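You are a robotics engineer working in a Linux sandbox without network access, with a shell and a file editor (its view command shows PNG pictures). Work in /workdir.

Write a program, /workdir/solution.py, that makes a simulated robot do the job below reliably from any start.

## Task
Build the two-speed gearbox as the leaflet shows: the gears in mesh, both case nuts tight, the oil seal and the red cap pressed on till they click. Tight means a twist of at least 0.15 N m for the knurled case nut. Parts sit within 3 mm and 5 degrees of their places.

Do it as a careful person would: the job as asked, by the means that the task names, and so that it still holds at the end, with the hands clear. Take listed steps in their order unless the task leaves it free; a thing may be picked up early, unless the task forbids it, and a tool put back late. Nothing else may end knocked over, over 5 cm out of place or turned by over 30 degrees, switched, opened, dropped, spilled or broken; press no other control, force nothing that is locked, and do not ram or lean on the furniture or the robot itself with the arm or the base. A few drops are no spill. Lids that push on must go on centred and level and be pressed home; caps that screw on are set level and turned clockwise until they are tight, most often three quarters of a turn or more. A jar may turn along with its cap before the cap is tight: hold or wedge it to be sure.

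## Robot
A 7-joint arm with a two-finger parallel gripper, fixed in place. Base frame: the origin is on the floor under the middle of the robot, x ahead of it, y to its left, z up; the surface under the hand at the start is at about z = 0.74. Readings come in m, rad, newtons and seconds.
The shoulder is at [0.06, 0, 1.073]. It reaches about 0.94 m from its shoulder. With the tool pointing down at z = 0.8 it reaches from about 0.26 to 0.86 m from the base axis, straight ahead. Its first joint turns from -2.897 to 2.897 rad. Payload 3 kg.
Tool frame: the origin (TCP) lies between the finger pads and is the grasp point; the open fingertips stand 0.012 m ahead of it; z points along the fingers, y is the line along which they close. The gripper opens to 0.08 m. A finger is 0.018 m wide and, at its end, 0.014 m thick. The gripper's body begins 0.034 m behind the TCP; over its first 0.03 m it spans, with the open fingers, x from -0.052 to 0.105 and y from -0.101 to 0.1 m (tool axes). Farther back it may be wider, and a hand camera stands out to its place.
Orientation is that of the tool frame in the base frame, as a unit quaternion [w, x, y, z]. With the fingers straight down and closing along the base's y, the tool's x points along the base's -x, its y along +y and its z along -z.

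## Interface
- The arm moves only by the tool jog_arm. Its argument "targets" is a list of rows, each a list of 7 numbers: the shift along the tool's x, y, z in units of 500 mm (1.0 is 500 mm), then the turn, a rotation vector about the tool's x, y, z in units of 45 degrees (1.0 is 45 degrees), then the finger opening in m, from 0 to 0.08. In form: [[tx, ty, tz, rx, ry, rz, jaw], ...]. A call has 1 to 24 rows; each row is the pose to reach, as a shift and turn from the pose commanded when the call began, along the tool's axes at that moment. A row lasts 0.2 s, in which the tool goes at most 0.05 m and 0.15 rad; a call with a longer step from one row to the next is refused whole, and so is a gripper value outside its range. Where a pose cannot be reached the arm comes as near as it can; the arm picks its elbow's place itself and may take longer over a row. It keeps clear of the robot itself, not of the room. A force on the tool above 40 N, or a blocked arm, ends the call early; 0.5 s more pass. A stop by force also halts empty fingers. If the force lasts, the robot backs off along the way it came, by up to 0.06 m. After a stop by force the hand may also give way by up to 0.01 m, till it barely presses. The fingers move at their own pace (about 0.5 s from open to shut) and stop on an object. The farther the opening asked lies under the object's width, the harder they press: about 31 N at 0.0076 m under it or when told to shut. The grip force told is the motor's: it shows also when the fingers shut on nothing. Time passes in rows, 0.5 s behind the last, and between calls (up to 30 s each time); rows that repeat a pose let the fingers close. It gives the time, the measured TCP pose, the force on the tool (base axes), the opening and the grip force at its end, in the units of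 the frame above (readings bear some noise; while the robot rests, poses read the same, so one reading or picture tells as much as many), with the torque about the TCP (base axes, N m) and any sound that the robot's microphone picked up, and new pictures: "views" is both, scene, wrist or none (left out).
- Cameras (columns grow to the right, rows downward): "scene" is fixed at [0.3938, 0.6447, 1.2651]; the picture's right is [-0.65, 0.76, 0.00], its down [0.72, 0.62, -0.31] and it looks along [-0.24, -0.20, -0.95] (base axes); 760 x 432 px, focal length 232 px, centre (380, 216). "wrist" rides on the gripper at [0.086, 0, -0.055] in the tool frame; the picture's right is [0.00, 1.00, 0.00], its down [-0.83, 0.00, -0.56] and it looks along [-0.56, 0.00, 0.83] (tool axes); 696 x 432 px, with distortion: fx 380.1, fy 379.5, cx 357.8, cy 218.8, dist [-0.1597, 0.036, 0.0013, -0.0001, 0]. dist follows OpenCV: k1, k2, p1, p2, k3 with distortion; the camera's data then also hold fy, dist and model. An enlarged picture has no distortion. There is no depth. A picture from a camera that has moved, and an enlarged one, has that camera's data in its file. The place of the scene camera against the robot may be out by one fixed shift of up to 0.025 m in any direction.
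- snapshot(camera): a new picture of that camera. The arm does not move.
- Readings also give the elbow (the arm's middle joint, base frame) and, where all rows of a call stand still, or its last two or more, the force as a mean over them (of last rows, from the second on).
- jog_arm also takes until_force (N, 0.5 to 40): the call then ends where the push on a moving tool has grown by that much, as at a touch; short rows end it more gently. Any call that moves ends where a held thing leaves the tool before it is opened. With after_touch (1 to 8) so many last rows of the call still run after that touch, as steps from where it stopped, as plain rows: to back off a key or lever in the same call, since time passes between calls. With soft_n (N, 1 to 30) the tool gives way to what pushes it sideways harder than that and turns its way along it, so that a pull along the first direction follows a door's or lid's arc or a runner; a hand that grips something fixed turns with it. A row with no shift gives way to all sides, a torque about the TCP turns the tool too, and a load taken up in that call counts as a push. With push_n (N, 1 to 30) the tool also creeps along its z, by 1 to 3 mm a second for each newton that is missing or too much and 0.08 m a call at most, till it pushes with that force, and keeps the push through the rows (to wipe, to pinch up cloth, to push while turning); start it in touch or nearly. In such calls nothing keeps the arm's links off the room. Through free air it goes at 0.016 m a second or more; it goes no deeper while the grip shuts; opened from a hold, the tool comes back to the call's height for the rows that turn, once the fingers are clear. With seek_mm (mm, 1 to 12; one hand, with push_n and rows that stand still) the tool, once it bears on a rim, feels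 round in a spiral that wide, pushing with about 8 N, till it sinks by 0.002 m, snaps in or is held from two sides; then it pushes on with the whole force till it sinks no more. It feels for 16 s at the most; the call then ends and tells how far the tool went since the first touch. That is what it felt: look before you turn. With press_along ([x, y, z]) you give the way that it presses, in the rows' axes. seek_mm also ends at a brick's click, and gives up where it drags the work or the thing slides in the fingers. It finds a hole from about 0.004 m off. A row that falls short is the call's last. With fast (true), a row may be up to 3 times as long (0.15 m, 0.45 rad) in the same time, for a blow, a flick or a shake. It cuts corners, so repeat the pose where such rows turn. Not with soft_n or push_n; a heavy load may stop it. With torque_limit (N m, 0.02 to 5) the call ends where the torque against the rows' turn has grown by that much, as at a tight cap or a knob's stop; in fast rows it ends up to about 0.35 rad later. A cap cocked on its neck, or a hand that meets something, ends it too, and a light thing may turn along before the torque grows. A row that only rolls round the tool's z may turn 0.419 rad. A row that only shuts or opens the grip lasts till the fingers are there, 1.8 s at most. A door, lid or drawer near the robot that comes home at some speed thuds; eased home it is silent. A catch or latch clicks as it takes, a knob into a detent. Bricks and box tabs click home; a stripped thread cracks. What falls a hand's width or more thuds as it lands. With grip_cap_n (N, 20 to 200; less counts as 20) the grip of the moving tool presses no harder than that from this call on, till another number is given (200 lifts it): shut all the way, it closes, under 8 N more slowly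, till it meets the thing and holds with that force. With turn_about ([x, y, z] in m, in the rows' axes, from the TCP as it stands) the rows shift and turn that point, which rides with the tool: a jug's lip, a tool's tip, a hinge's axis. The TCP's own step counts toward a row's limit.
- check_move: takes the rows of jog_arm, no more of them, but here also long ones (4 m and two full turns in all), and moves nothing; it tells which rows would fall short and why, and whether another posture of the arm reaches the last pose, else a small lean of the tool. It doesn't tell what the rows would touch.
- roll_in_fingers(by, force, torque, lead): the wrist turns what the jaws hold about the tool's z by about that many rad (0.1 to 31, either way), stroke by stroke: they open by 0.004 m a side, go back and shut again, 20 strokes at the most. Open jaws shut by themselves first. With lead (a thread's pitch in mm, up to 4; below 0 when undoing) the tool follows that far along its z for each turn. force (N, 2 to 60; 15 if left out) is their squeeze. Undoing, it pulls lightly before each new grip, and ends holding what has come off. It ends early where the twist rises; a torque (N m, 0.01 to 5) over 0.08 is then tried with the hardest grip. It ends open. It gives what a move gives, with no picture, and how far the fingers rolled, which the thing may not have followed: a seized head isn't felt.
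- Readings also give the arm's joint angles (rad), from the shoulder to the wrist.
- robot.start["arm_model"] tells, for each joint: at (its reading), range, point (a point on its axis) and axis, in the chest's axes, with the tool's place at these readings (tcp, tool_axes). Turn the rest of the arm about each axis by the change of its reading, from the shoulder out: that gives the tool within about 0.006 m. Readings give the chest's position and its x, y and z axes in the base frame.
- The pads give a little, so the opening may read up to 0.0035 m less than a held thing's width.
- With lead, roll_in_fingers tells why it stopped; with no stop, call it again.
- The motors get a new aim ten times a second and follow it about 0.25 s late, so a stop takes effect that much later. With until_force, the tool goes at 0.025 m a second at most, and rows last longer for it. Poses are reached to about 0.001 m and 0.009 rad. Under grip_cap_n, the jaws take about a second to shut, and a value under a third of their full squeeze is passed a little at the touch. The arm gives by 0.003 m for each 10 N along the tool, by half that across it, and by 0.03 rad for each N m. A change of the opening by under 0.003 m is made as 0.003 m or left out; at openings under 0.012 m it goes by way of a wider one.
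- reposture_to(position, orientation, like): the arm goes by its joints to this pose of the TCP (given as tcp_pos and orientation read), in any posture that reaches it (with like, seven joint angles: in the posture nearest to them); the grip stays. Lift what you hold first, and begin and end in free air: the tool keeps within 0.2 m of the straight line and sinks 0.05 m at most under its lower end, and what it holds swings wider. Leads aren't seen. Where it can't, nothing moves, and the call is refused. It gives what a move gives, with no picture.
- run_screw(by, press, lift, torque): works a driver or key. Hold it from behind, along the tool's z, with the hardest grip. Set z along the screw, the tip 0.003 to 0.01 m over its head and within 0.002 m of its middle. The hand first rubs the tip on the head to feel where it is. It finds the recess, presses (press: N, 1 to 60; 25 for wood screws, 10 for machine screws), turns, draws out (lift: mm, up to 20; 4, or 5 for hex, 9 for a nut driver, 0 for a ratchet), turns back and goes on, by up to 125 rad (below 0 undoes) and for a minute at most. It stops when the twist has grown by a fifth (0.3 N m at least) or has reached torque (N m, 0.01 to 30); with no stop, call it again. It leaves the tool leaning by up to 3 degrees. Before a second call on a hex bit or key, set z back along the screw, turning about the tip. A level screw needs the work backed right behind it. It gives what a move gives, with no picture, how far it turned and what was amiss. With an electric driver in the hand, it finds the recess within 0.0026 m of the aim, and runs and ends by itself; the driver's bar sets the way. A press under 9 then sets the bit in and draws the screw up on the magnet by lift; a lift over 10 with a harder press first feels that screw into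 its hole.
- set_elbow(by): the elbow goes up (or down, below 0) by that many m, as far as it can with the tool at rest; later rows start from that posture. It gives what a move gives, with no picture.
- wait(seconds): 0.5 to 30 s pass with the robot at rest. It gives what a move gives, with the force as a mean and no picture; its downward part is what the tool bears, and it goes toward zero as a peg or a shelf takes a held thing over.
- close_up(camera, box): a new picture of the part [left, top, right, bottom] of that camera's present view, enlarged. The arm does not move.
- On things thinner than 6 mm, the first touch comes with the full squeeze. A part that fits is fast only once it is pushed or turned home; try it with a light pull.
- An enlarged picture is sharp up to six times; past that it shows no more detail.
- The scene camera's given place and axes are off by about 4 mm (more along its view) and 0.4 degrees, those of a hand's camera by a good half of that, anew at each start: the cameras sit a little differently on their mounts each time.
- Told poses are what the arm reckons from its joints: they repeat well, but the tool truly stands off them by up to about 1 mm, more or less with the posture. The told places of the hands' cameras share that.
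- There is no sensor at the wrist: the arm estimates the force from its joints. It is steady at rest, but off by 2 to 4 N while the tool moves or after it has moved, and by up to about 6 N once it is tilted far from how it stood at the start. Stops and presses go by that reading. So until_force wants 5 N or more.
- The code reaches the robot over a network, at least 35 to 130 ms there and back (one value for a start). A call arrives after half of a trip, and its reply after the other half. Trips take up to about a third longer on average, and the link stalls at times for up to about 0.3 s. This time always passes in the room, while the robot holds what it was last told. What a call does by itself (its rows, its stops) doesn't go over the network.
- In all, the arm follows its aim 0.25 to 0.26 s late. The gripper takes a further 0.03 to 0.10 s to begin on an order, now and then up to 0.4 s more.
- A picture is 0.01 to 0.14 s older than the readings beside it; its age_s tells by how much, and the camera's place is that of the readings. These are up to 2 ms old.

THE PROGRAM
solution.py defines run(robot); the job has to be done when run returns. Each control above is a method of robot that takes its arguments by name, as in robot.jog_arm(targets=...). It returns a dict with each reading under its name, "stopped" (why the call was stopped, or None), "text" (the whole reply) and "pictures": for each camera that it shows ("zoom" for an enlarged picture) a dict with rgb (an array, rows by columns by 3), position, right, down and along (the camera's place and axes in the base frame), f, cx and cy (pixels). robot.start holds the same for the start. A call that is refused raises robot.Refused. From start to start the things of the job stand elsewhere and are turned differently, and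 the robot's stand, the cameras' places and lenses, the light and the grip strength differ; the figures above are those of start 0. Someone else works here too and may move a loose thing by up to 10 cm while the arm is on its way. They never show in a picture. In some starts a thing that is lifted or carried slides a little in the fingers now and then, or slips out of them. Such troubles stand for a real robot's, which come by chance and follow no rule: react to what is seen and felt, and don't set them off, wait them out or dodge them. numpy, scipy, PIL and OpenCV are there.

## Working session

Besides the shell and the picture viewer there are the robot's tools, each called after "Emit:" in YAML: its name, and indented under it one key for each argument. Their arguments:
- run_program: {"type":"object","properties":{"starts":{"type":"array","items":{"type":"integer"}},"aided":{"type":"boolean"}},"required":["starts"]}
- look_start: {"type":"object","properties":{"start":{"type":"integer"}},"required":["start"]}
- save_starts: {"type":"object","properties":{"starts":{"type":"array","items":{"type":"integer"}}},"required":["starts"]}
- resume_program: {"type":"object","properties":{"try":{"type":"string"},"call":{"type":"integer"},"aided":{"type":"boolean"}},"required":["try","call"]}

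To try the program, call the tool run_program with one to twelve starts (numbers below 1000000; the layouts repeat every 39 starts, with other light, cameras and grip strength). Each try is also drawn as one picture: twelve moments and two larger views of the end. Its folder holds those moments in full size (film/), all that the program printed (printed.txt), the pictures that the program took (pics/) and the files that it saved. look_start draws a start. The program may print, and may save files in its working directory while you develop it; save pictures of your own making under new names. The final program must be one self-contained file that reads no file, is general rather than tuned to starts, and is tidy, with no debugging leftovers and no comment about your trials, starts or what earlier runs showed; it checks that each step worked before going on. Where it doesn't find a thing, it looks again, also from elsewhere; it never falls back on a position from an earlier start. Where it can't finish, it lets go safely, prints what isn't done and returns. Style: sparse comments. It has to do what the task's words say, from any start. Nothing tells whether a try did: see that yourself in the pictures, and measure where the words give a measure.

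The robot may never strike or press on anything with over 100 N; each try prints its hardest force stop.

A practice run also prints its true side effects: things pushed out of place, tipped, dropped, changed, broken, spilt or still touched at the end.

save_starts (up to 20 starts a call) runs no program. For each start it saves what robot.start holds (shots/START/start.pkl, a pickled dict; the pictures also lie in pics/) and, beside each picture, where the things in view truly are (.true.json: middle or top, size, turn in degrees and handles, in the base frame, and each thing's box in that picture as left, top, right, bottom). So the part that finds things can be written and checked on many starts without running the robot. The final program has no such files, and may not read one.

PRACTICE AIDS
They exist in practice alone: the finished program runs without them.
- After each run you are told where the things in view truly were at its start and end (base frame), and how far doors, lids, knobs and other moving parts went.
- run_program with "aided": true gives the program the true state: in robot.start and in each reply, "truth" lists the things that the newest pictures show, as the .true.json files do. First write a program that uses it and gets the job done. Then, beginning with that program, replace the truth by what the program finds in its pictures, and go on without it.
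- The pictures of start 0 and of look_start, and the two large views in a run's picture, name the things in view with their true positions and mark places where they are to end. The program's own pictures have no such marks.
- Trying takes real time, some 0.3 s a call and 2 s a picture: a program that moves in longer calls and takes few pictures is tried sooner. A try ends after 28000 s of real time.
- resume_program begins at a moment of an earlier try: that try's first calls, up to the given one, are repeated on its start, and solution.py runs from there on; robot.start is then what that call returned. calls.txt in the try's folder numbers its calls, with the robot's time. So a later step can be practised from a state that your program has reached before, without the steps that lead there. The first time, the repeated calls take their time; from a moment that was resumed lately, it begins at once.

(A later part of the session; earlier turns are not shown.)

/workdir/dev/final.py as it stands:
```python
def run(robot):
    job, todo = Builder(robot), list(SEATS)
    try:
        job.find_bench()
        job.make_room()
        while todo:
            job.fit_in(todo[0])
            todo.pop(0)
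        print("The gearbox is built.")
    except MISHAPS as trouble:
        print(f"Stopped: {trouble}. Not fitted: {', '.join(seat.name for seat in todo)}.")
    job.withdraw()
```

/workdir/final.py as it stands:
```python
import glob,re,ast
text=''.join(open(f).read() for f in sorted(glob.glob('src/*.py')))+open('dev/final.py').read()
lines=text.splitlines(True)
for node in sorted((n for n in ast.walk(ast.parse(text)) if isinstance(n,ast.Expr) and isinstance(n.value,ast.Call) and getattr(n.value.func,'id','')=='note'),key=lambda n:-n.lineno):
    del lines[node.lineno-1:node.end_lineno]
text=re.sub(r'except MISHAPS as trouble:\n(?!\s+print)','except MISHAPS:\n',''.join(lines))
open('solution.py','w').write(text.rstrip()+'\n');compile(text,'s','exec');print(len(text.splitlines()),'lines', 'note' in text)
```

View /workdir/v/m1.png

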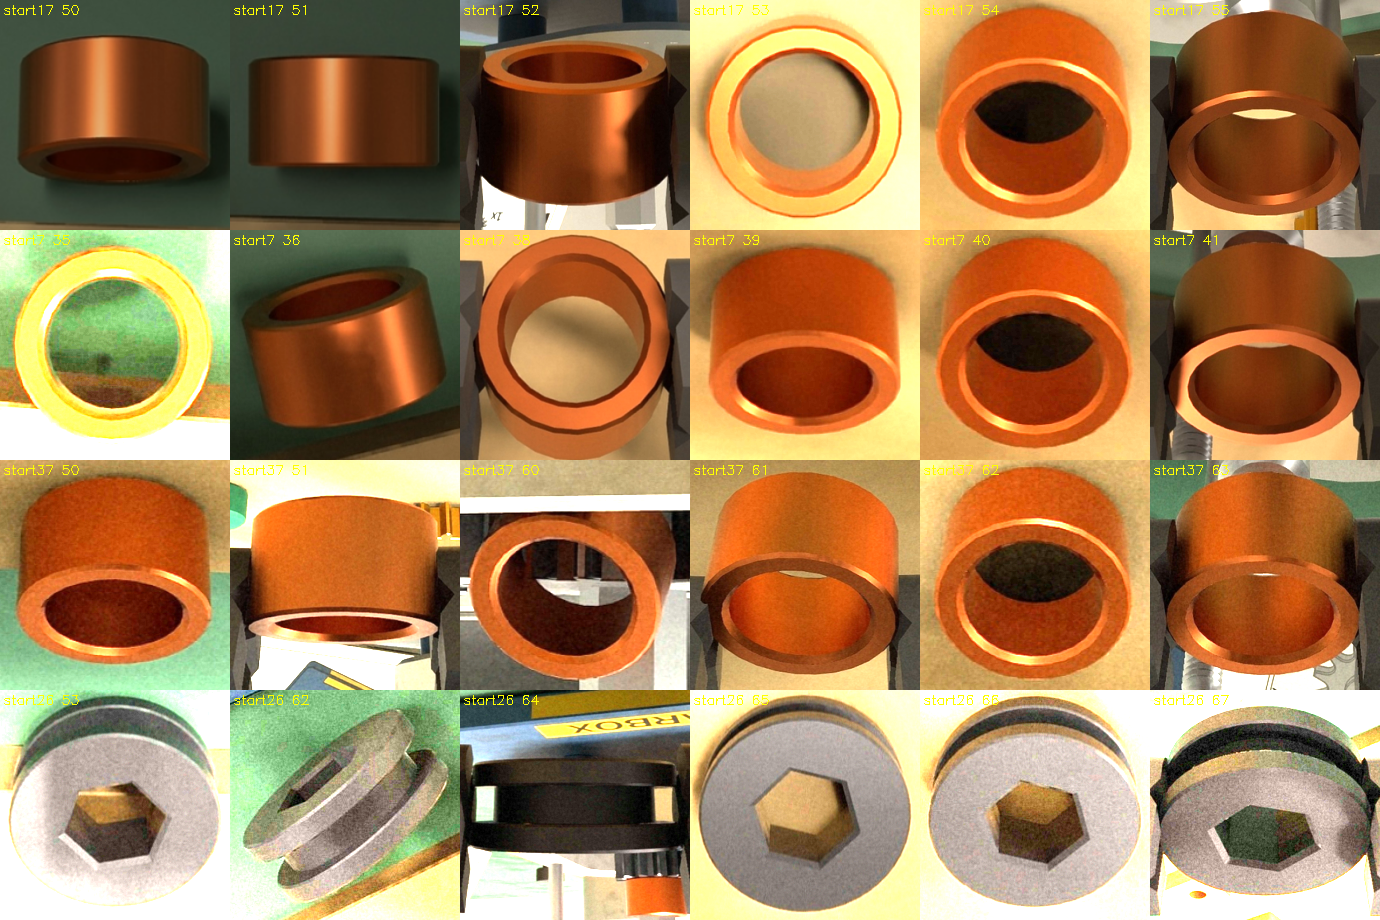

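```bash
cd /workdir; ls; wc -l src/*.py dev/final.py; cat src/c_parts.py
```

```text
bak
dev
final.py
mk.py
pics
runs
shots
solution.py
src
start0
t_truth.py
tools_montage.py
v
    94 src/a_geom.py
   171 src/b_shape.py
   127 src/c_parts.py
   213 src/d_arm.py
   240 src/e_view.py
   309 src/f_bench.py
    88 src/g_plan.py
   593 src/h_job.py
   334 src/i_build.py
    12 dev/final.py
  2181 total
# ---------------------------------------------------------------- the things of the job

TABLE, BOARD = 740.0, 749.0
LEAFLET_SLOPE = np.radians(58)
MAIN, LAY = (-19.5, 0), (19.5, 0)
STUDS, DOWEL_HOLES = ((58, 0), (-58, 0)), ((18, -46), (-28, 46))
OUTLINE = Round(32, 20)
SHAFT_FOOT = [Piece(CIRCLE, turned(0, 9, 6, 1)), Piece(CIRCLE, turned(9, 11, 9, 0.4, 0.4)),
              Piece(HEXAGON, [(11, 6.5), (42.7, 6.5), (44.5, 5.2)], drawn=[0, 1])]

PLANK = block(150, 150, 9, 0, 9, drawn=[1])
CASE_BODY = [block(80, 75, 9, 4, 12, drawn=[1]), block(42, 6.5, 0.1, 11, 12.1, (0, -66), drawn=[1]),
             Piece(Round(31.4, 19.4), turned(27.5, 44, 32.9, 0, 0.5))]
CASE_STUDS = [Piece(CIRCLE, turned(44, 95, 3, 0, 1), at) for at in STUDS]


def cover(z):
    return [Piece(OUTLINE, turned(z, z + 36, 32, 0, 1)), Piece(Round(19.5), turned(z + 36, z + 47, 17, 0, 0.9)),
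            Piece(CIRCLE, turned(z + 42, z + 47, 11.2, 0, -0.8), MAIN, hole=True), bore(z + 25, z + 42, 6.3, 0, at=MAIN),
            *[bore(z, z + 36, 3.3, 0.5, at=at) for at in STUDS]]


SHAPES = {
    "board": Shape([PLANK], 6.0),
    "holder board": Shape([PLANK, *[block(3, 55, 0.1, 9, 17, (x, -72)) for x in (-102, -42)],
                           *[block(14, 14, 2, 9, 19, (x, -35)) for x in (45, 108)],
                           *[block(12, 12, 2, 9, 19, (x, 110)) for x in (50, 109)],
                           *[Piece(CIRCLE, turned(9, 19, 2.6), (x, 38)) for x in (48, 109)]], 3.0),
    "gear board": Shape([PLANK, *[block(3, 17.5, 0.1, 9, 17, (x, -6)) for x in (62, 76.5)]], 3.0),
    "leaflet": Shape([block(208, 260, 0.1, -90, 0, (0, 260), drawn=[1])], 8.0),
    "case": Shape([*CASE_BODY, Piece(Round(31.1, 19.1), turned(30, 44, 20.9, 0, -0.5), hole=True),
                   *[Piece(CIRCLE, turned(30, 35, 20.45, 0, 0.4), at) for at in (MAIN, LAY)],
                   *[Piece(CIRCLE, turned(30, 35, 16.2, 0, -0.95), at, hole=True) for at in (MAIN, LAY)],
                   *[Piece(CIRCLE, turned(34, 44, 4.15, 0, -0.8), at, hole=True) for at in DOWEL_HOLES],
                   *CASE_STUDS], 2.0),
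    "closed case": Shape(CASE_BODY + cover(45.5) + CASE_STUDS, 2.0),
    "bearing": Shape(ring(16, 10, 0.65, 6.2, 0.9) + [Piece(CIRCLE, turned(0, 10, r)) for r in (13.1, 8.9)]
                     + [bore(0, 10, 6.2, 0.9)], 1.0),
    "lay shaft": Shape(SHAFT_FOOT + [Piece(CIRCLE, turned(43, 57, 6, 0, 1.4), drawn=[1, 2])], 1.0),
    "main shaft": Shape(SHAFT_FOOT + [Piece(CIRCLE, turned(43, 66.9, 6, 0, 0.6), drawn=[1, 2]),
                                      Piece(HEXAGON, [(66.9, 5), (74.4, 5), (75.8, 3.5)], drawn=[0, 1]),
                                      Piece(CIRCLE, turned(75, 82, 4, 0, 1), drawn=[1, 2])], 1.0),
    "large gear": Shape(gear(26, 7.8, CIRCLE), 0.8),
    "pinion": Shape(gear(13, 6.75, HEXAGON), 0.8),
    "large brass gear": Shape(gear(22, 7.8, CIRCLE), 0.8),
    "small brass gear": Shape(gear(17, 6.75, HEXAGON), 0.8),
    "selector ring": Shape([Piece(CIRCLE, turned(0, 3.6, 16, 0.4, 0.4)), Piece(CIRCLE, turned(3.6, 8.4, 12.5)),
                            Piece(CIRCLE, turned(8.4, 12, 16, 0.4, 0.4)), bore(0, 12, 6.75, 0.8, HEXAGON)], 1.0),
    "spacer": Shape(ring(11, 12, 0.45, 7.8, 0.7), 1.0),
    "washer": Shape(ring(13, 2, 0, 7.8, 0), 1.0),
    "dowel": Shape([Piece(CIRCLE, turned(0, 22, 4, 0.8, 0.8))], 0.7),
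    "gasket": Shape([Piece(OUTLINE, turned(0, 1.5, 32)), bore(0, 1.5, 20, 0, OUTLINE),
                     *[bore(0, 1.5, 3.6, 0, at=at) for at in STUDS], *[bore(0, 1.5, 4.5, 0, at=at) for at in DOWEL_HOLES]], 1.5),
    "cover": Shape(cover(0), 1.5),
    "nut": Shape([Piece(CIRCLE, turned(0, 4.3, 6.1, 0.3)), Piece(CIRCLE, turned(4.3, 12.8, 10.87, 0.4, 0.5)), bore(0, 12.8, 3.35, 0.4)], 1.0),
    "seal": Shape(ring(10.95, 8, 0.7, 6.25, 0.35), 1.0),
    "sprocket": Shape([Piece(Teeth(12, 26.1, [(0, 1.3), (3.5, 2), (5.3, 2.9), (6, 5)], 0.5), turned(2.2, 5.7, 26.1)),
                       Piece(CIRCLE, turned(0, 8, 13, 0.5, 0.5)), bore(0, 8, 5.25, 0.8, HEXAGON)], 0.8),
    "cap": Shape([Piece(CIRCLE, turned(0, 8.2, 8.7, 0.35)), Piece(CIRCLE, turned(8.2, 12.5, 9, 0, 1.6)), bore(-1, 8.2, 4.2, 0)], 1.0),
}


TIPPED = ((17, 10), (34, 14))
ROLLING = ((17, 8), (35, 12), (55, 12), (90, 24))
TUMBLING = ROLLING + ((125, 12), (145, 12), (163, 8))


def around(width, count=24, first=0.0):
    """Grips across a part's axis: the middle of each, the camera's side and the width held."""
    return [((0, 0), first + 2 * PI * k / count, width) for k in range(count)]


def along_band():
    spots = [((x, y), 0.0) for x in (-6, 8, 15, 22) for y in (-46, 46)]
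    spots += [((32 + 26 * np.cos(a), side * (20 + 26 * np.sin(a))), side * a + PI / 2) for a in (1.05, 1.3) for side in (1, -1)]
    return [(at, turn + half, 12.5) for at, turn in spots for half in (0, PI)]


@dataclass
class Kind:
    """How a part looks, may lie and is held."""
    colours: tuple
    leans: tuple            # (degrees, directions to try)
    grips: list
    tip: float              # height of the fingertips over the part's foot
    span: tuple             # the heights between which the fingers may bear on it
    period: float = 0.0     # the turn after which its outline repeats
    phases: int = 1
    count: int = 1
    raised: float = 0.0     # height of its rest over the board
    sided: bool = False     # has a right way up


KINDS = {
    "bearing": Kind(("blue", "grey"), TIPPED, around(32), 5.5, (0.7, 9.3), count=2),
    "lay shaft": Kind(("grey",), ((92, 40),), around(13, 6), 25, (12, 42), PI / 3, 4, sided=True),
    "main shaft": Kind(("grey",), ((91, 48),), around(12), 46, (45, 66), PI / 3, 4, raised=1, sided=True),
    "large gear": Kind(("grey",), TIPPED, around(55.7, 26), 2, (0, 9), 2 * PI / 26, 3),
    "pinion": Kind(("grey",), TIPPED, around(29.5, 26, PI / 2), 4, (0, 9), 2 * PI / 13, 5),
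    "selector ring": Kind(("grey",), ROLLING, around(32), 1.5, (0.4, 11.6), PI / 3, 2),
    "spacer": Kind(("bronze",), ROLLING, around(22), 3, (0.5, 11.5)),
    "small brass gear": Kind(("brass",), TIPPED, around(37.7, 34, PI / 2), 2, (0, 9), 2 * PI / 17, 4),
    "large brass gear": Kind(("brass",), TIPPED, around(47.6, 22), 4, (0, 9), 2 * PI / 22, 3),
    "washer": Kind(("grey",), TIPPED, around(26), -2.5, (0, 2), raised=8),
    "dowel": Kind(("brass",), ((65, 16), (90, 24)), around(8), 11, (0.8, 21.2), count=2),
    "gasket": Kind(("green",), (), along_band(), -2.5, (0, 1.5), 2 * PI, 72, raised=8, sided=True),
    "cover": Kind(("grey",), (), around(34, 2), 37.5, (37, 46), 2 * PI, 72, sided=True),
    "nut": Kind(("grey",), TUMBLING, around(22), 5, (4.4, 12.6), count=2, sided=True),
    "seal": Kind(("deep green", "green"), ROLLING, around(22), 2, (0.7, 7.3)),
    "sprocket": Kind(("grey",), TIPPED, around(51.6, 12), 1.2, (2.4, 5.7), PI / 6, 4),
    "cap": Kind(("red",), TUMBLING, around(18), 2, (0, 10.8), sided=True),
}


class Thing:
    def __init__(self, name, T):
        self.name, self.shape, self.pose = name, SHAPES[name], T

    @property
    def middle(self):
        return apply(self.pose, self.shape.middle)

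    @property
    def skin(self):
        return apply(self.pose, self.shape.skin)
```

```bash
cd /workdir; cat src/b_shape.py; cat src/f_bench.py
```

```text
# ---------------------------------------------------------------- shapes

class Round:
    """A section whose outline keeps a distance (its size) from a rectangle: a circle, a slot or a rounded box."""

    def __init__(self, half_x=0.0, half_y=0.0):
        self.half = np.array([half_x, half_y])

    def size_at(self, xy):
        return np.linalg.norm(np.maximum(np.abs(xy) - self.half, 0), axis=-1)

    def outline(self, size):
        quarter = np.linspace(0, PI / 2, 10)
        signs = ((1, 1), (-1, 1), (-1, -1), (1, -1))
        return np.vstack([self.half * s + size * np.c_[np.cos(quarter + k * PI / 2), np.sin(quarter + k * PI / 2)]
                          for k, s in enumerate(signs)])

    def uprights(self, size, eye):
        found = []
        for side in (1, -1):
            centre = np.zeros(2)
            for _ in range(2):
                ray = eye - centre
                normal = direction(heading(ray) + side * np.arccos(min(1.0, size / max(norm(ray), 1e-6))))[:2]
                centre = np.sign(normal) * self.half
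            found.append(centre + size * normal)
        return found if self.size_at(eye) > size else []


class Hexagon:
    """Corners on the x axis; the size is half the width across the flats."""
    NORMALS = np.array([direction(PI / 6 + k * PI / 3)[:2] for k in range(3)])

    def size_at(self, xy):
        return np.abs(xy @ self.NORMALS.T).max(-1)

    def outline(self, size):
        return np.array([direction(k * PI / 3)[:2] * size / np.cos(PI / 6) for k in range(6)])

    def uprights(self, size, eye):
        return self.outline(size)


class Teeth:
    """flank lists (depth under the tip, half width); the first tooth is phase pitches off x; the size is the tip's radius."""

    def __init__(self, count, tip, flank, phase=0.0):
        self.count, self.first = count, phase * 2 * PI / count
        depth, width = np.array(flank, float).T
        self.depth, self.angle = depth, np.arcsin(width / (tip - depth))

    def size_at(self, xy):
        off = np.abs(wrap(np.arctan2(xy[..., 1], xy[..., 0]) - self.first, 2 * PI / self.count))
        return np.linalg.norm(xy, axis=-1) + np.interp(off, self.angle, self.depth)

    def outline(self, size):
        angles = (np.r_[-self.angle[::-1], self.angle] + self.first + np.arange(self.count)[:, None] * 2 * PI / self.count).ravel()
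        radii = np.tile(size - np.r_[self.depth[::-1], self.depth], self.count)
        return np.c_[radii * np.cos(angles), radii * np.sin(angles)]

    def uprights(self, size, eye):
        return []


CIRCLE, HEXAGON = Round(), Hexagon()


class Piece:
    """A section swept along z; profile lists (z, size). A hole takes material away."""

    def __init__(self, section, profile, at=(0, 0), hole=False, drawn=None):
        self.section, self.at, self.hole = section, np.array(at, float), hole
        self.z, self.size = np.array(profile, float).T
        self.drawn = range(len(self.z)) if drawn is None else drawn

    def contains(self, points, margin):
        z = points[..., 2]
        near = (z > self.z[0] + margin) & (z < self.z[-1] - margin)
        size = np.minimum(np.interp(z[near] - margin, self.z, self.size), np.interp(z[near] + margin, self.z, self.size))
        near[near] = self.section.size_at(points[near][:, :2] - self.at) < size - margin
        return near


class Shape:
    """A rigid thing made of pieces; it tells which of its edges a camera sees."""

    def __init__(self, pieces, spacing):
        self.pieces, self.spacing = pieces, spacing
        rings = [self.sample(np.c_[o, np.full(len(o), p.z[k])]) for p in pieces for k in p.drawn
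                 for o in [p.section.outline(p.size[k]) + p.at]]
        points, tangents = (np.vstack(x) for x in zip(*rings))
        on_surface = ~self.solid(points, 0.15) & self.solid(points, -0.15)
        self.points, self.tangents = points[on_surface], tangents[on_surface]
        low, high = self.points.min(0), self.points.max(0)
        self.middle, self.height = np.r_[0, 0, low[2] + high[2]] / 2, high[2]
        self.radius = np.linalg.norm(self.points[:, :2], axis=1).max()
        self.extent = np.linalg.norm(self.points - self.middle, axis=1).max()
        scatter = np.random.default_rng(0).uniform(low - 0.1, high + 0.1, (3000, 3))
        self.filling = scatter[self.solid(scatter, 0.4)][:80]
        walls = [self.sample(np.c_[o, np.full(len(o), z)])[0][::2] for p in pieces if not p.hole
                 for z in np.linspace(p.z[0], p.z[-1], 2 + int(np.ptp(p.z) / 8))
                 for o in [p.section.outline(np.interp(z, p.z, p.size)) + p.at]]
        self.skin = np.vstack(walls + [self.points[::3]])

    def sample(self, loop):
        steps = np.roll(loop, -1, 0) - loop
        ends = np.cumsum(np.linalg.norm(steps, axis=1))
        count = max(12, int(ends[-1] / self.spacing))
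        along = (np.arange(count) + 0.5) * ends[-1] / count
        k = np.searchsorted(ends, along)
        tangents = unit(steps[k])
        return loop[k] + steps[k] - tangents * (ends[k] - along)[:, None], tangents

    def solid(self, points, margin=0.0):
        inside = np.zeros(points.shape[:-1], bool)
        for p in self.pieces:
            if p.hole:
                inside &= ~p.contains(points, -margin)
            else:
                inside |= p.contains(points, margin)
        return inside

    def hides(self, points, eye):
        rays = unit(eye - points)
        nearest = np.sum((self.middle - points) * rays, 1)
        half = np.sqrt(np.maximum(self.extent ** 2 + nearest ** 2 - np.sum((self.middle - points) ** 2, 1), 0))
        enter, leave = np.maximum(nearest - half, 0.5), nearest + half
        hidden = leave > enter
        ways = enter[hidden, None] + (leave - enter)[hidden, None] * np.linspace(0, 1, 28) ** 1.7
        hidden[hidden] = self.solid(points[hidden, None] + rays[hidden, None] * ways[..., None], 0.12).any(1)
        return hidden

    def edges(self, eye, most=700):
        """Visible edge points and their tangents; eye is in the shape's frame."""
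        points, tangents = [self.points], [self.tangents]
        for p in self.pieces:
            for k in np.flatnonzero((np.diff(p.z) > 2.5) & (np.abs(np.diff(p.size)) < 0.01)):
                z = np.arange(p.z[k] + 0.8, p.z[k + 1] - 0.5, self.spacing / 2)
                for xy in [] if p.hole else p.section.uprights(p.size[k], eye[:2] - p.at):
                    points.append(np.c_[np.tile(xy + p.at, (len(z), 1)), z])
                    tangents.append(np.tile(UP, (len(z), 1)))
        points, tangents = np.vstack(points), np.vstack(tangents)
        some = np.random.default_rng(0).permutation(len(points))[:most]
        points, tangents = points[some], tangents[some]
        seen = ~self.hides(points, eye) & (np.abs(np.sum(unit(eye - points) * tangents, 1)) < 0.97)
        return points[seen], tangents[seen]


def turned(z0, z1, size, lower=0.0, upper=0.0):
    """A straight profile with chamfered ends."""
    return ([(z0, size - lower)] * bool(lower) + [(z0 + abs(lower), size), (z1 - abs(upper), size)]
            + [(z1, size - upper)] * bool(upper))


def bore(z0, z1, size, chamfer, section=CIRCLE, at=(0, 0)):
    return Piece(section, turned(z0, z1, size, -chamfer, -chamfer), at, hole=True)


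def ring(radius, height, chamfer, hole, hole_chamfer):
    return [Piece(CIRCLE, turned(0, height, radius, chamfer, chamfer)), bore(0, height, hole, hole_chamfer)]


def gear(count, hole, section):
    teeth = Teeth(count, count + 2, [(0, 0.3), (2.2, 1.3), (4.3, 1.3)])
    return [Piece(teeth, turned(0, 9, count + 2)), bore(0, 9, hole, 0.8, section)]


def block(half_x, half_y, corner, z0, z1, at=(0, 0), drawn=None):
    return Piece(Round(half_x - corner, half_y - corner), turned(z0, z1, corner), at, drawn=drawn)


# ---------------------------------------------------------------- the bench

GRID = 2.5
STANDING = (40, 40, 0.3, 0.002, 0.002, 0.3)


def plan_view(views, image_of, height):
    """The pictures' mean, seen from straight above, over the robot's surroundings; also each cell's place."""
    steps = np.arange(-1150, 1150, GRID, dtype=np.float32)
    places = np.dstack([*np.meshgrid(steps, steps), np.full((len(steps),) * 2, np.float32(height))])
    images, strips = [image_of(view) for view in views], []
    for strip in np.array_split(places, 20):
        shown = [view.shows(strip) for view in views]
        total = sum(view.sample(image, view.project(strip)) * seen for view, image, seen in zip(views, images, shown))
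        strips.append(total / np.maximum(sum(shown), 1))
    return np.vstack(strips), places


def patches(mask, closing):
    """The filled outlines of a mask's patches, largest first."""
    mask = cv2.morphologyEx(np.uint8(mask), cv2.MORPH_OPEN, np.ones((3, 3)))
    mask = cv2.morphologyEx(mask, cv2.MORPH_CLOSE, np.ones((closing, closing)))
    outlines = sorted(cv2.findContours(mask, cv2.RETR_EXTERNAL, cv2.CHAIN_APPROX_NONE)[0], key=cv2.contourArea, reverse=True)
    return [cv2.fillConvexPoly(np.zeros_like(mask), cv2.convexHull(outline), 1) > 0 for outline in outlines[:4]]


def read_bench(views):
    """From overview pictures: the bench's frame, its boards, the leaflet and the case's place; None if they don't show."""
    for _ in range(2):
        wood = np.vstack([view.chroma()[view.tint("wood") > 0.9] for view in views])
        green = np.vstack([view.chroma()[view.tint("table") > 0.9] for view in views])
        if min(len(wood), len(green)) < 2000:
            return None
        View.cast = View.cast + (np.median(wood, 0) - TINTS["wood"] + np.median(green, 0) - TINTS["table"]) / 2
        for view in views:
            view.forget()
    green, places = plan_view(views, lambda view: view.tint("table"), TABLE)
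    table = patches(green > 0.5, 9)[0]
    boards = []
    for patch in patches((plan_view(views, lambda view: view.tint("wood"), BOARD)[0] > 0.45) & table, 5):
        centre, sides, angle = cv2.minAreaRect(places[patch][:, :2].copy())
        if 255 < min(sides) and max(sides) < 345:
            T = pose((*centre, TABLE), spin(np.radians(angle)))
            boards.append(fit(SHAPES["board"], T, views, (25, 15, 8, 5), STANDING))
    if len(boards) != 2:
        return None
    boards.sort(key=lambda T: -azimuth(T[:3, 3]))
    along = heading(boards[1][:3, 3] - boards[0][:3, 3])
    boards = [T @ spin(PI / 2 * round((along - heading(T[:3, 0])) / (PI / 2))) for T in boards]
    frame = pose((boards[0][:3, 3] + boards[1][:3, 3]) / 2, spin(along + np.mean([wrap(heading(T[:3, 0]) - along) for T in boards])))
    middle, _, angle = cv2.minAreaRect(places[table][:, :2].copy())
    outline = pose((*middle, TABLE), spin(along + wrap(np.radians(angle) - along, PI / 2)))
    half = np.abs(apply(inv(outline), places[table])[:, :2]).max(0)
    if len(views) < 5 and (half - np.abs(apply(inv(outline), [T[:3, 3] for T in boards])[:, :2]) < (260, 170)).any():
        return None
    Room.table, Room.half = outline, half
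    blue = plan_view(views, lambda view: view.tint("blue"), TABLE + 12)[0] * table
    blue[apply(inv(frame), places)[..., 1] > 230] = 0
    case = places.reshape(-1, 3)[cv2.blur(blue, (64, 64)).argmax()].astype(float)
    paper = plan_view(views, lambda view: view.tint("grey") * (view.log[..., 1] > np.median(view.log[..., 1])), BOARD)[0]
    sheets = patches((paper > 0.7) & table & (apply(inv(frame), places)[..., 1] > 130), 11)
    if not sheets:
        return None
    sheet = apply(inv(frame), places[sheets[0]])
    foot = sheet[sheet[:, 1] < sheet[:, 1].min() + 60]
    T = frame @ pose(((foot[:, 0].min() + foot[:, 0].max()) / 2, foot[:, 1].min() + 8, 10), rot([LEAFLET_SLOPE, 0, 0]))
    leaflet = fit(SHAPES["leaflet"], T, views, (25, 15, 8, 5), (30, 30, 2, 0.02, 0.002, 0.2), frame)
    return frame, [Thing("holder board", boards[0]), Thing("gear board", boards[1])], Thing("leaflet", leaflet), case


def find_case(view, near):
    shape, label = SHAPES["case"], [[x, -66, 12] for x in np.linspace(-38, 38, 20)]
    turns = [pose((*near[:2], TABLE), spin(k * PI / 36)) for k in range(72)]
    found = [fit(shape, T, [view], (5, 3, 2), STANDING) for T in search(view, shape, ("grey", "blue"), turns, 50)[:6]]
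    return max(found, key=lambda T: support(shape, T, [view]) + 0.3 * view.sample(view.tint("brass"), view.project(apply(T, label))).mean())


def ground(boards, points, margin=0.0):
    """The height of the table or board under each point."""
    on_board = [np.abs(apply(inv(board.pose), points)[..., :2]).max(-1) < 150 + margin for board in boards]
    return np.where(np.any(on_board, 0), BOARD, TABLE)


# ---------------------------------------------------------------- finding parts

SURE, LIKELY = 0.55, 0.3


def attitudes(kind, leaning):
    """The rotations to try for a part: standing, or leaning and lying."""
    leans = kind.leans if leaning else ((0, 1), (180, 1))[:1 + (kind.leans is TUMBLING)]
    phases = min(kind.phases, 3) if leaning else kind.phases
    return [rot(direction(2 * PI * k / count) * np.radians(angle)) @ rot([0, 0, kind.period * n / phases])
            for angle, count in leans for k in range(count) for n in range(phases)]


def own_colour(thing, views, blockers=()):
    """The share of a part that shows in its colour."""
    shares, filling = [], apply(thing.pose, thing.shape.filling)
    for view in views:
        tint = np.maximum(view.tint(*KINDS[thing.name].colours), np.float32(0.7) * (view.rgb.max(-1) > 247))
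        shares += list(view.sample(tint, view.project(filling))[in_sight(view, filling, blockers)])
    return float(np.sum(shares) / (len(shares) + 2))


def likeness(thing, view, blockers=()):
    """How well a picture bears out a part on the bench, by its edges and by its colour against the ground."""
    outside = view.sample(view.tint(*KINDS[thing.name].colours), surround(view, thing.shape, thing.pose)).mean()
    colour = min(1.0, (2.5 if "shaft" in thing.name else 1.25) * own_colour(thing, [view])) * (1 - 0.7 * outside)
    return support(thing.shape, thing.pose, [view], blockers) * (0.2 + 0.8 * colour)


def presence(thing, views, blockers):
    """How well the pictures bear out a part on the gearbox, where the ground may have its colour."""
    colour = own_colour(thing, views, blockers) / (0.68 if thing.name == "gasket" else 0.4)
    return support(thing.shape, thing.pose, views, blockers) * min(1.0, colour) ** 2


def locate(name, view, near, radius, boards, leaning):
    """The best pose of a standing or a leaning part within radius of a place, after its likeness."""
    kind, shape, poses, found = KINDS[name], SHAPES[name], [], []
    for R in attitudes(kind, leaning):
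        T = pose((0, 0, 0), R) @ pose(-shape.middle)
        rise = np.ptp(apply(T, shape.points)[:, 2]) / 2
        height = TABLE + rise + 4 * (abs(R[2, 2]) < 0.1) if leaning else ground(boards, near) + kind.raised + rise
        poses.append(shifted(T, view.onto(view.project(near), height)))
    for T in search(view, shape, kind.colours, poses, radius)[:5 if leaning else 3] if poses else []:
        thing = refined(Thing(name, T), view, boards, 0.15 if leaning or shape.radius > 50 else 0.03)
        found.append((likeness(thing, view, boards) - 0.03 * leaning, thing))
    return max(found, key=lambda pair: pair[0], default=(0.0, None))


def top_up(thing):
    """A part's pose, turned over if it points down and its ends are alike."""
    return thing.pose if thing.pose[2, 2] >= 0 or KINDS[thing.name].sided else thing.pose @ pose(2 * thing.shape.middle, FLIP)


def refined(thing, view, boards, lean):
    """The part fitted to a picture, and set down on the surface that it seems to rest on."""
    shape, kind = thing.shape, KINDS[thing.name]
    T = fit(shape, thing.pose, [view], (3.5, 2.5, 1.5, 1, 0.7)[int(shape.radius < 50):], (9, 9, 3, lean, lean, 0.2), blockers=boards)
    T = top_up(Thing(thing.name, T))
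    axis, middle = T[:3, 2] * np.sign(T[2, 2]), apply(T, shape.middle)
    level = angle_between(axis, UP) < (0.035 if shape.radius > 50 else 0.07)
    rested = pose(middle, between(axis, UP)) @ shifted(T, -middle) if level else T
    points = apply(rested, shape.points)
    lowest = points[points[:, 2].argmin()]
    floor = ground(boards, middle) if level else ground(boards, lowest, -2)
    gap = min(floor - lowest[2], BOARD + kind.raised - lowest[2], key=abs) if kind.raised else floor - lowest[2]
    if abs(gap) < 1 + 3 * level + 0.018 * norm(view.eye - middle) or (level and gap > 0):
        rested = shifted(rested, view.onto(view.project(middle), middle[2] + gap) - middle)
        lean = 0.002 if level else 0.02
        T = fit(shape, rested, [view], (1, 0.7), (3, 3, 0.1, lean, lean, 0.1), blockers=boards)
    return Thing(thing.name, T)


def recognise(part, view, boards, others):
    """What a close picture shows where a part is thought to be, after its likeness; it may be one of the others."""
    again, leaning = refined(part, view, boards, 0.15 if tilt(part.pose) > 0.03 else 0.03), tilt(part.pose) > 0.1
    found = [(likeness(again, view, boards), again), locate(part.name, view, part.middle, 12, boards, False)]
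    if max(score for score, _ in found) < SURE + 0.05 or leaning:
        found.append(locate(part.name, view, part.middle, 12, boards, True))
    best = max(found, key=lambda pair: pair[0])
    if wrong_end(best[1], view) > 0:
        best = best[0], refined(Thing(part.name, end_for_end(best[1])), view, boards, 0.1)
    for name in others if best[0] < SURE + 0.05 else ():
        score, other = locate(name, view, part.middle, 14, boards, leaning)
        if score > max(SURE, best[0] + 0.15) and norm((other.middle - part.middle)[:2]) < 20:
            best = score, other
    return best


def in_fingers(held, view):
    """A held part fitted to a picture, after its score; it may have slid and swung between the pads."""
    shape, kind, best = held.shape, KINDS[held.name], (-1.0, None)
    wide, turns = shape.radius > 50, (0, -0.25, 0.25, 0.5) if 0 < kind.period < 2 else (0,)
    pivot = apply(inv(held.pose), (0, 0, TIP - 3)) if wide else None
    for slid, sink in [(False, 0)] + [(True, sink) for sink in np.arange(0, 1 + (not wide) * shape.height / 3, 4)]:
        pitches = np.array((0, -0.15, 0.15, -0.3, 0.3, -0.5, 0.5)[:1 + 6 * slid]) * (0.35 if wide else 1)
        poses = [view.tool @ pose(rotation=rot([0, pitch, swing])) @ pose(-sink * view.tool[2, :3]) @ held.pose @ spin(turn * kind.period)
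                 for pitch in pitches for turn in turns for swing in (0, -0.05, 0.05, -0.1, 0.1)[:1 + 4 * (wide and slid)]]
        slack = (4, 1.5 if wide else 0.5, 4, 0.03, 0.15, 0.1) if slid else (0.5, 0.35, 0.5, 0.01, 0.02, 0.08)
        for T in poses if wide else poses[:1] + search(view, shape, kind.colours, poses, 10 if slid else 3)[:3]:
            T = fit(shape, T, [view], (5, 3, 2, 1.2, 0.8, 0.5, 0.5)[2 * (not wide):], slack, view.tool, pivot=pivot)
            moved = norm(apply(T, shape.middle) - apply(view.tool, held.middle))
            best = max(best, (support(shape, T, [view]) - 0.02 * slid - 0.004 * moved * (not wide), Thing(held.name, T)), key=lambda pair: pair[0])
        if best[0] > SURE + 0.1:
            break
    return best


def end_for_end(thing):
    """A part's pose, turned over within the stretch that the fingers bear on."""
    return thing.pose @ pose((0, 0, sum(KINDS[thing.name].span)), FLIP)


def wrong_end(thing, view):
    """How much better a picture bears out a nut or cap turned over, by the edges in which the two differ."""
    if KINDS[thing.name].leans is not TUMBLING:
        return -1.0
    seen = [edge_terms(view, thing.shape, T, 0.7) for T in (thing.pose, end_for_end(thing))]
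    pixels, scores = [view.project(points) / view.scale(thing.middle) for points, *_ in seen], []
    for own, other, (_, _, ways, strength) in zip(pixels, pixels[::-1], seen):
        telling = KDTree(other).query(own)[0] > 0.9 if len(other) else np.zeros(len(own), bool)
        scores.append(np.sum((strength * np.exp(-(ways / view.scale(thing.middle) / 0.4) ** 2))[telling]) / (telling.sum() + 8))
    return scores[1] - scores[0]


def with_bore(thing, view, blockers=()):
    """A gear turned by whole teeth till its six-sided bore agrees with the picture too."""
    if thing.name not in ("pinion", "small brass gear", "sprocket"):
        return thing
    period = KINDS[thing.name].period
    turns = [thing.pose @ spin(k * period) for k in range(2 if thing.name == "sprocket" else round(2 * PI / period))]
    hub = hub_of(thing.name)
    return Thing(thing.name, max(turns, key=lambda T: support(hub, T, [view], blockers)))


@functools.cache
def hub_of(name):
    outer, *_, hole = SHAPES[name].pieces
    return Shape([Piece(CIRCLE, turned(0, hole.z[-1], 11), drawn=[]), hole], 0.4)


def look_alikes(name, names):
    return [other for other in sorted(set(names) - {name})
            if KINDS[other].colours[0] == KINDS[name].colours[0] and 0.6 < SHAPES[other].extent / SHAPES[name].extent < 1.67]


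def blots(view, name):
    """Places in a picture where a blot of a part's colour and size lies, each after its strength."""
    kind, shape = KINDS[name], SHAPES[name]
    scale = view.scale(view.onto(view.centre, BOARD))
    size = min(shape.radius, 45) * scale
    tint = view.tint(*kind.colours[:1]) if name == "bearing" else view.tint(*kind.colours)
    if kind.colours[0] in ("grey", "brass"):
        tint = np.maximum(tint, np.float32(0.6) * (view.rgb.max(-1) > 247))
    shrink = max(1, int(size / 6))
    tint, size = cv2.blur(tint, (shrink, shrink))[::shrink, ::shrink], size / shrink
    strength = cv2.GaussianBlur(tint, (0, 0), 0.8 * size) - cv2.GaussianBlur(tint, (0, 0), 1.9 * size)
    y, x = np.nonzero((strength > 0.03) & (strength == cv2.dilate(strength, np.ones((int(1.5 * size) | 1,) * 2))))
    pixels = np.c_[x, y] * shrink
    room = np.minimum(pixels, view.size - pixels).min(1) / scale
    places = view.onto(pixels, BOARD + min(shape.height / 2, 25))
    return [(s * min(1, r / (shape.extent + 8)), p) for s, r, p in zip(strength[y, x], room, places) if r > 0.6 * shape.radius + 3]


def covers(thing, place, margin):
    """Whether a place lies within a thing's outline as seen from above."""
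    hull = cv2.convexHull(np.float32(thing.skin[:, :2]))
    if thing.name == "gasket" and OUTLINE.size_at(apply(inv(thing.pose), place)[:2]) < 19 - margin:
        return False
    return cv2.pointPolygonTest(hull, tuple(map(float, place[:2])), True) > -margin


def rummage(name, views, gearbox):
    """The best pose of a part that lies anyhow on the gearbox, after its presence; the first views look steeply down."""
    kind, shape, case, seeds, found = KINDS[name], SHAPES[name], gearbox[0], [], []
    top = max(thing.skin[:, 2].max() for thing in gearbox if "shaft" not in thing.name)
    for view in views[:2]:
        seen = [edge_terms(view, thing.shape, thing.pose, 0.6, [t for t in gearbox if t is not thing], 3000) for thing in gearbox]
        explained = np.vstack([points[strength > 0.3] for points, _, _, strength in seen])
        for height in np.arange(TABLE + 22, top, 28):
            poses = [pose((*case.pose[:2, 3], height), R) @ pose(-shape.middle) for R in attitudes(kind, False) + attitudes(kind, True)]
            for T in search(view, shape, kind.colours, poses, 92, explained)[:6]:
                middle = apply(T, shape.middle)
                seeds += [shifted(T, view.onto(view.project(middle), height + up) - middle) for up in np.arange(-18, 19, 3)]
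    reaches = (8, 5, 3.5, 2.5, 1.5, 1, 0.7)[2 * (shape.radius < 50):]
    seeds.sort(key=lambda T: -support(shape, T, views, (), 2 * reaches[0] / 3) * (0.3 + own_colour(Thing(name, T), views)))
    for T in seeds:
        if len(found) < 16 and not clashes(Thing(name, T), gearbox, 3.0) and all(apart(T, seed) > 5 for _, _, seed in found):
            thing = Thing(name, fit(shape, T, views, reaches, (9, 9, 9, 0.3, 0.3, 0.3), blockers=gearbox))
            found.append((presence(thing, views, gearbox) * (not clashes(thing, gearbox, 1.2)), thing, T))
    return max(found, key=lambda entry: entry[0], default=(0.0, None))[:2]


def clashes(thing, others, depth):
    """Whether a thing reaches that deep into one of the others, or lies where its like does."""
    skin = thing.skin
    return any(other.shape.solid(apply(inv(other.pose), skin), depth).mean() > 0.03
               or (other.name == thing.name and norm(other.middle - thing.middle) < 6) for other in others)


def take_stock(views, wanted, boards, taken, disproved):
    """The wanted parts (names, with repeats) that the pictures show clear of the things taken."""
    found, guesses = [], []
    for leaning in (False, True):
        for name in sorted(set(wanted), key=lambda name: (-SHAPES[name].radius, -SHAPES[name].height)):
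            seeds, tried = [(*blot, view) for view in views for blot in blots(view, name)], []
            for _, place, view in sorted(seeds, key=lambda seed: -seed[0]):
                if sum(thing.name == name for thing in found) >= wanted.count(name) or len(tried) >= 24:
                    break
                if Room.inset(place) < -5 or sum(norm(place - p) < 20 for p in tried) >= 2:
                    continue
                if any(covers(thing, place, 2) for thing in taken + found):
                    continue
                tried.append(place)
                score, thing = locate(name, view, place, 8 + 0.35 * SHAPES[name].extent, boards, leaning)
                if score > SURE:
                    found.append(thing)
                elif score > 0.2 and not any(wrong.name == name and covers(wrong, thing.middle, 5) for wrong in disproved):
                    guesses.append((score, thing))
    for _, guess in sorted(guesses, key=lambda pair: -pair[0]):
        if (sum(thing.name == guess.name for thing in found) < wanted.count(guess.name)
                and not any(covers(thing, guess.middle, 2) for thing in taken + found)):
            found.append(guess)
    return found
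```

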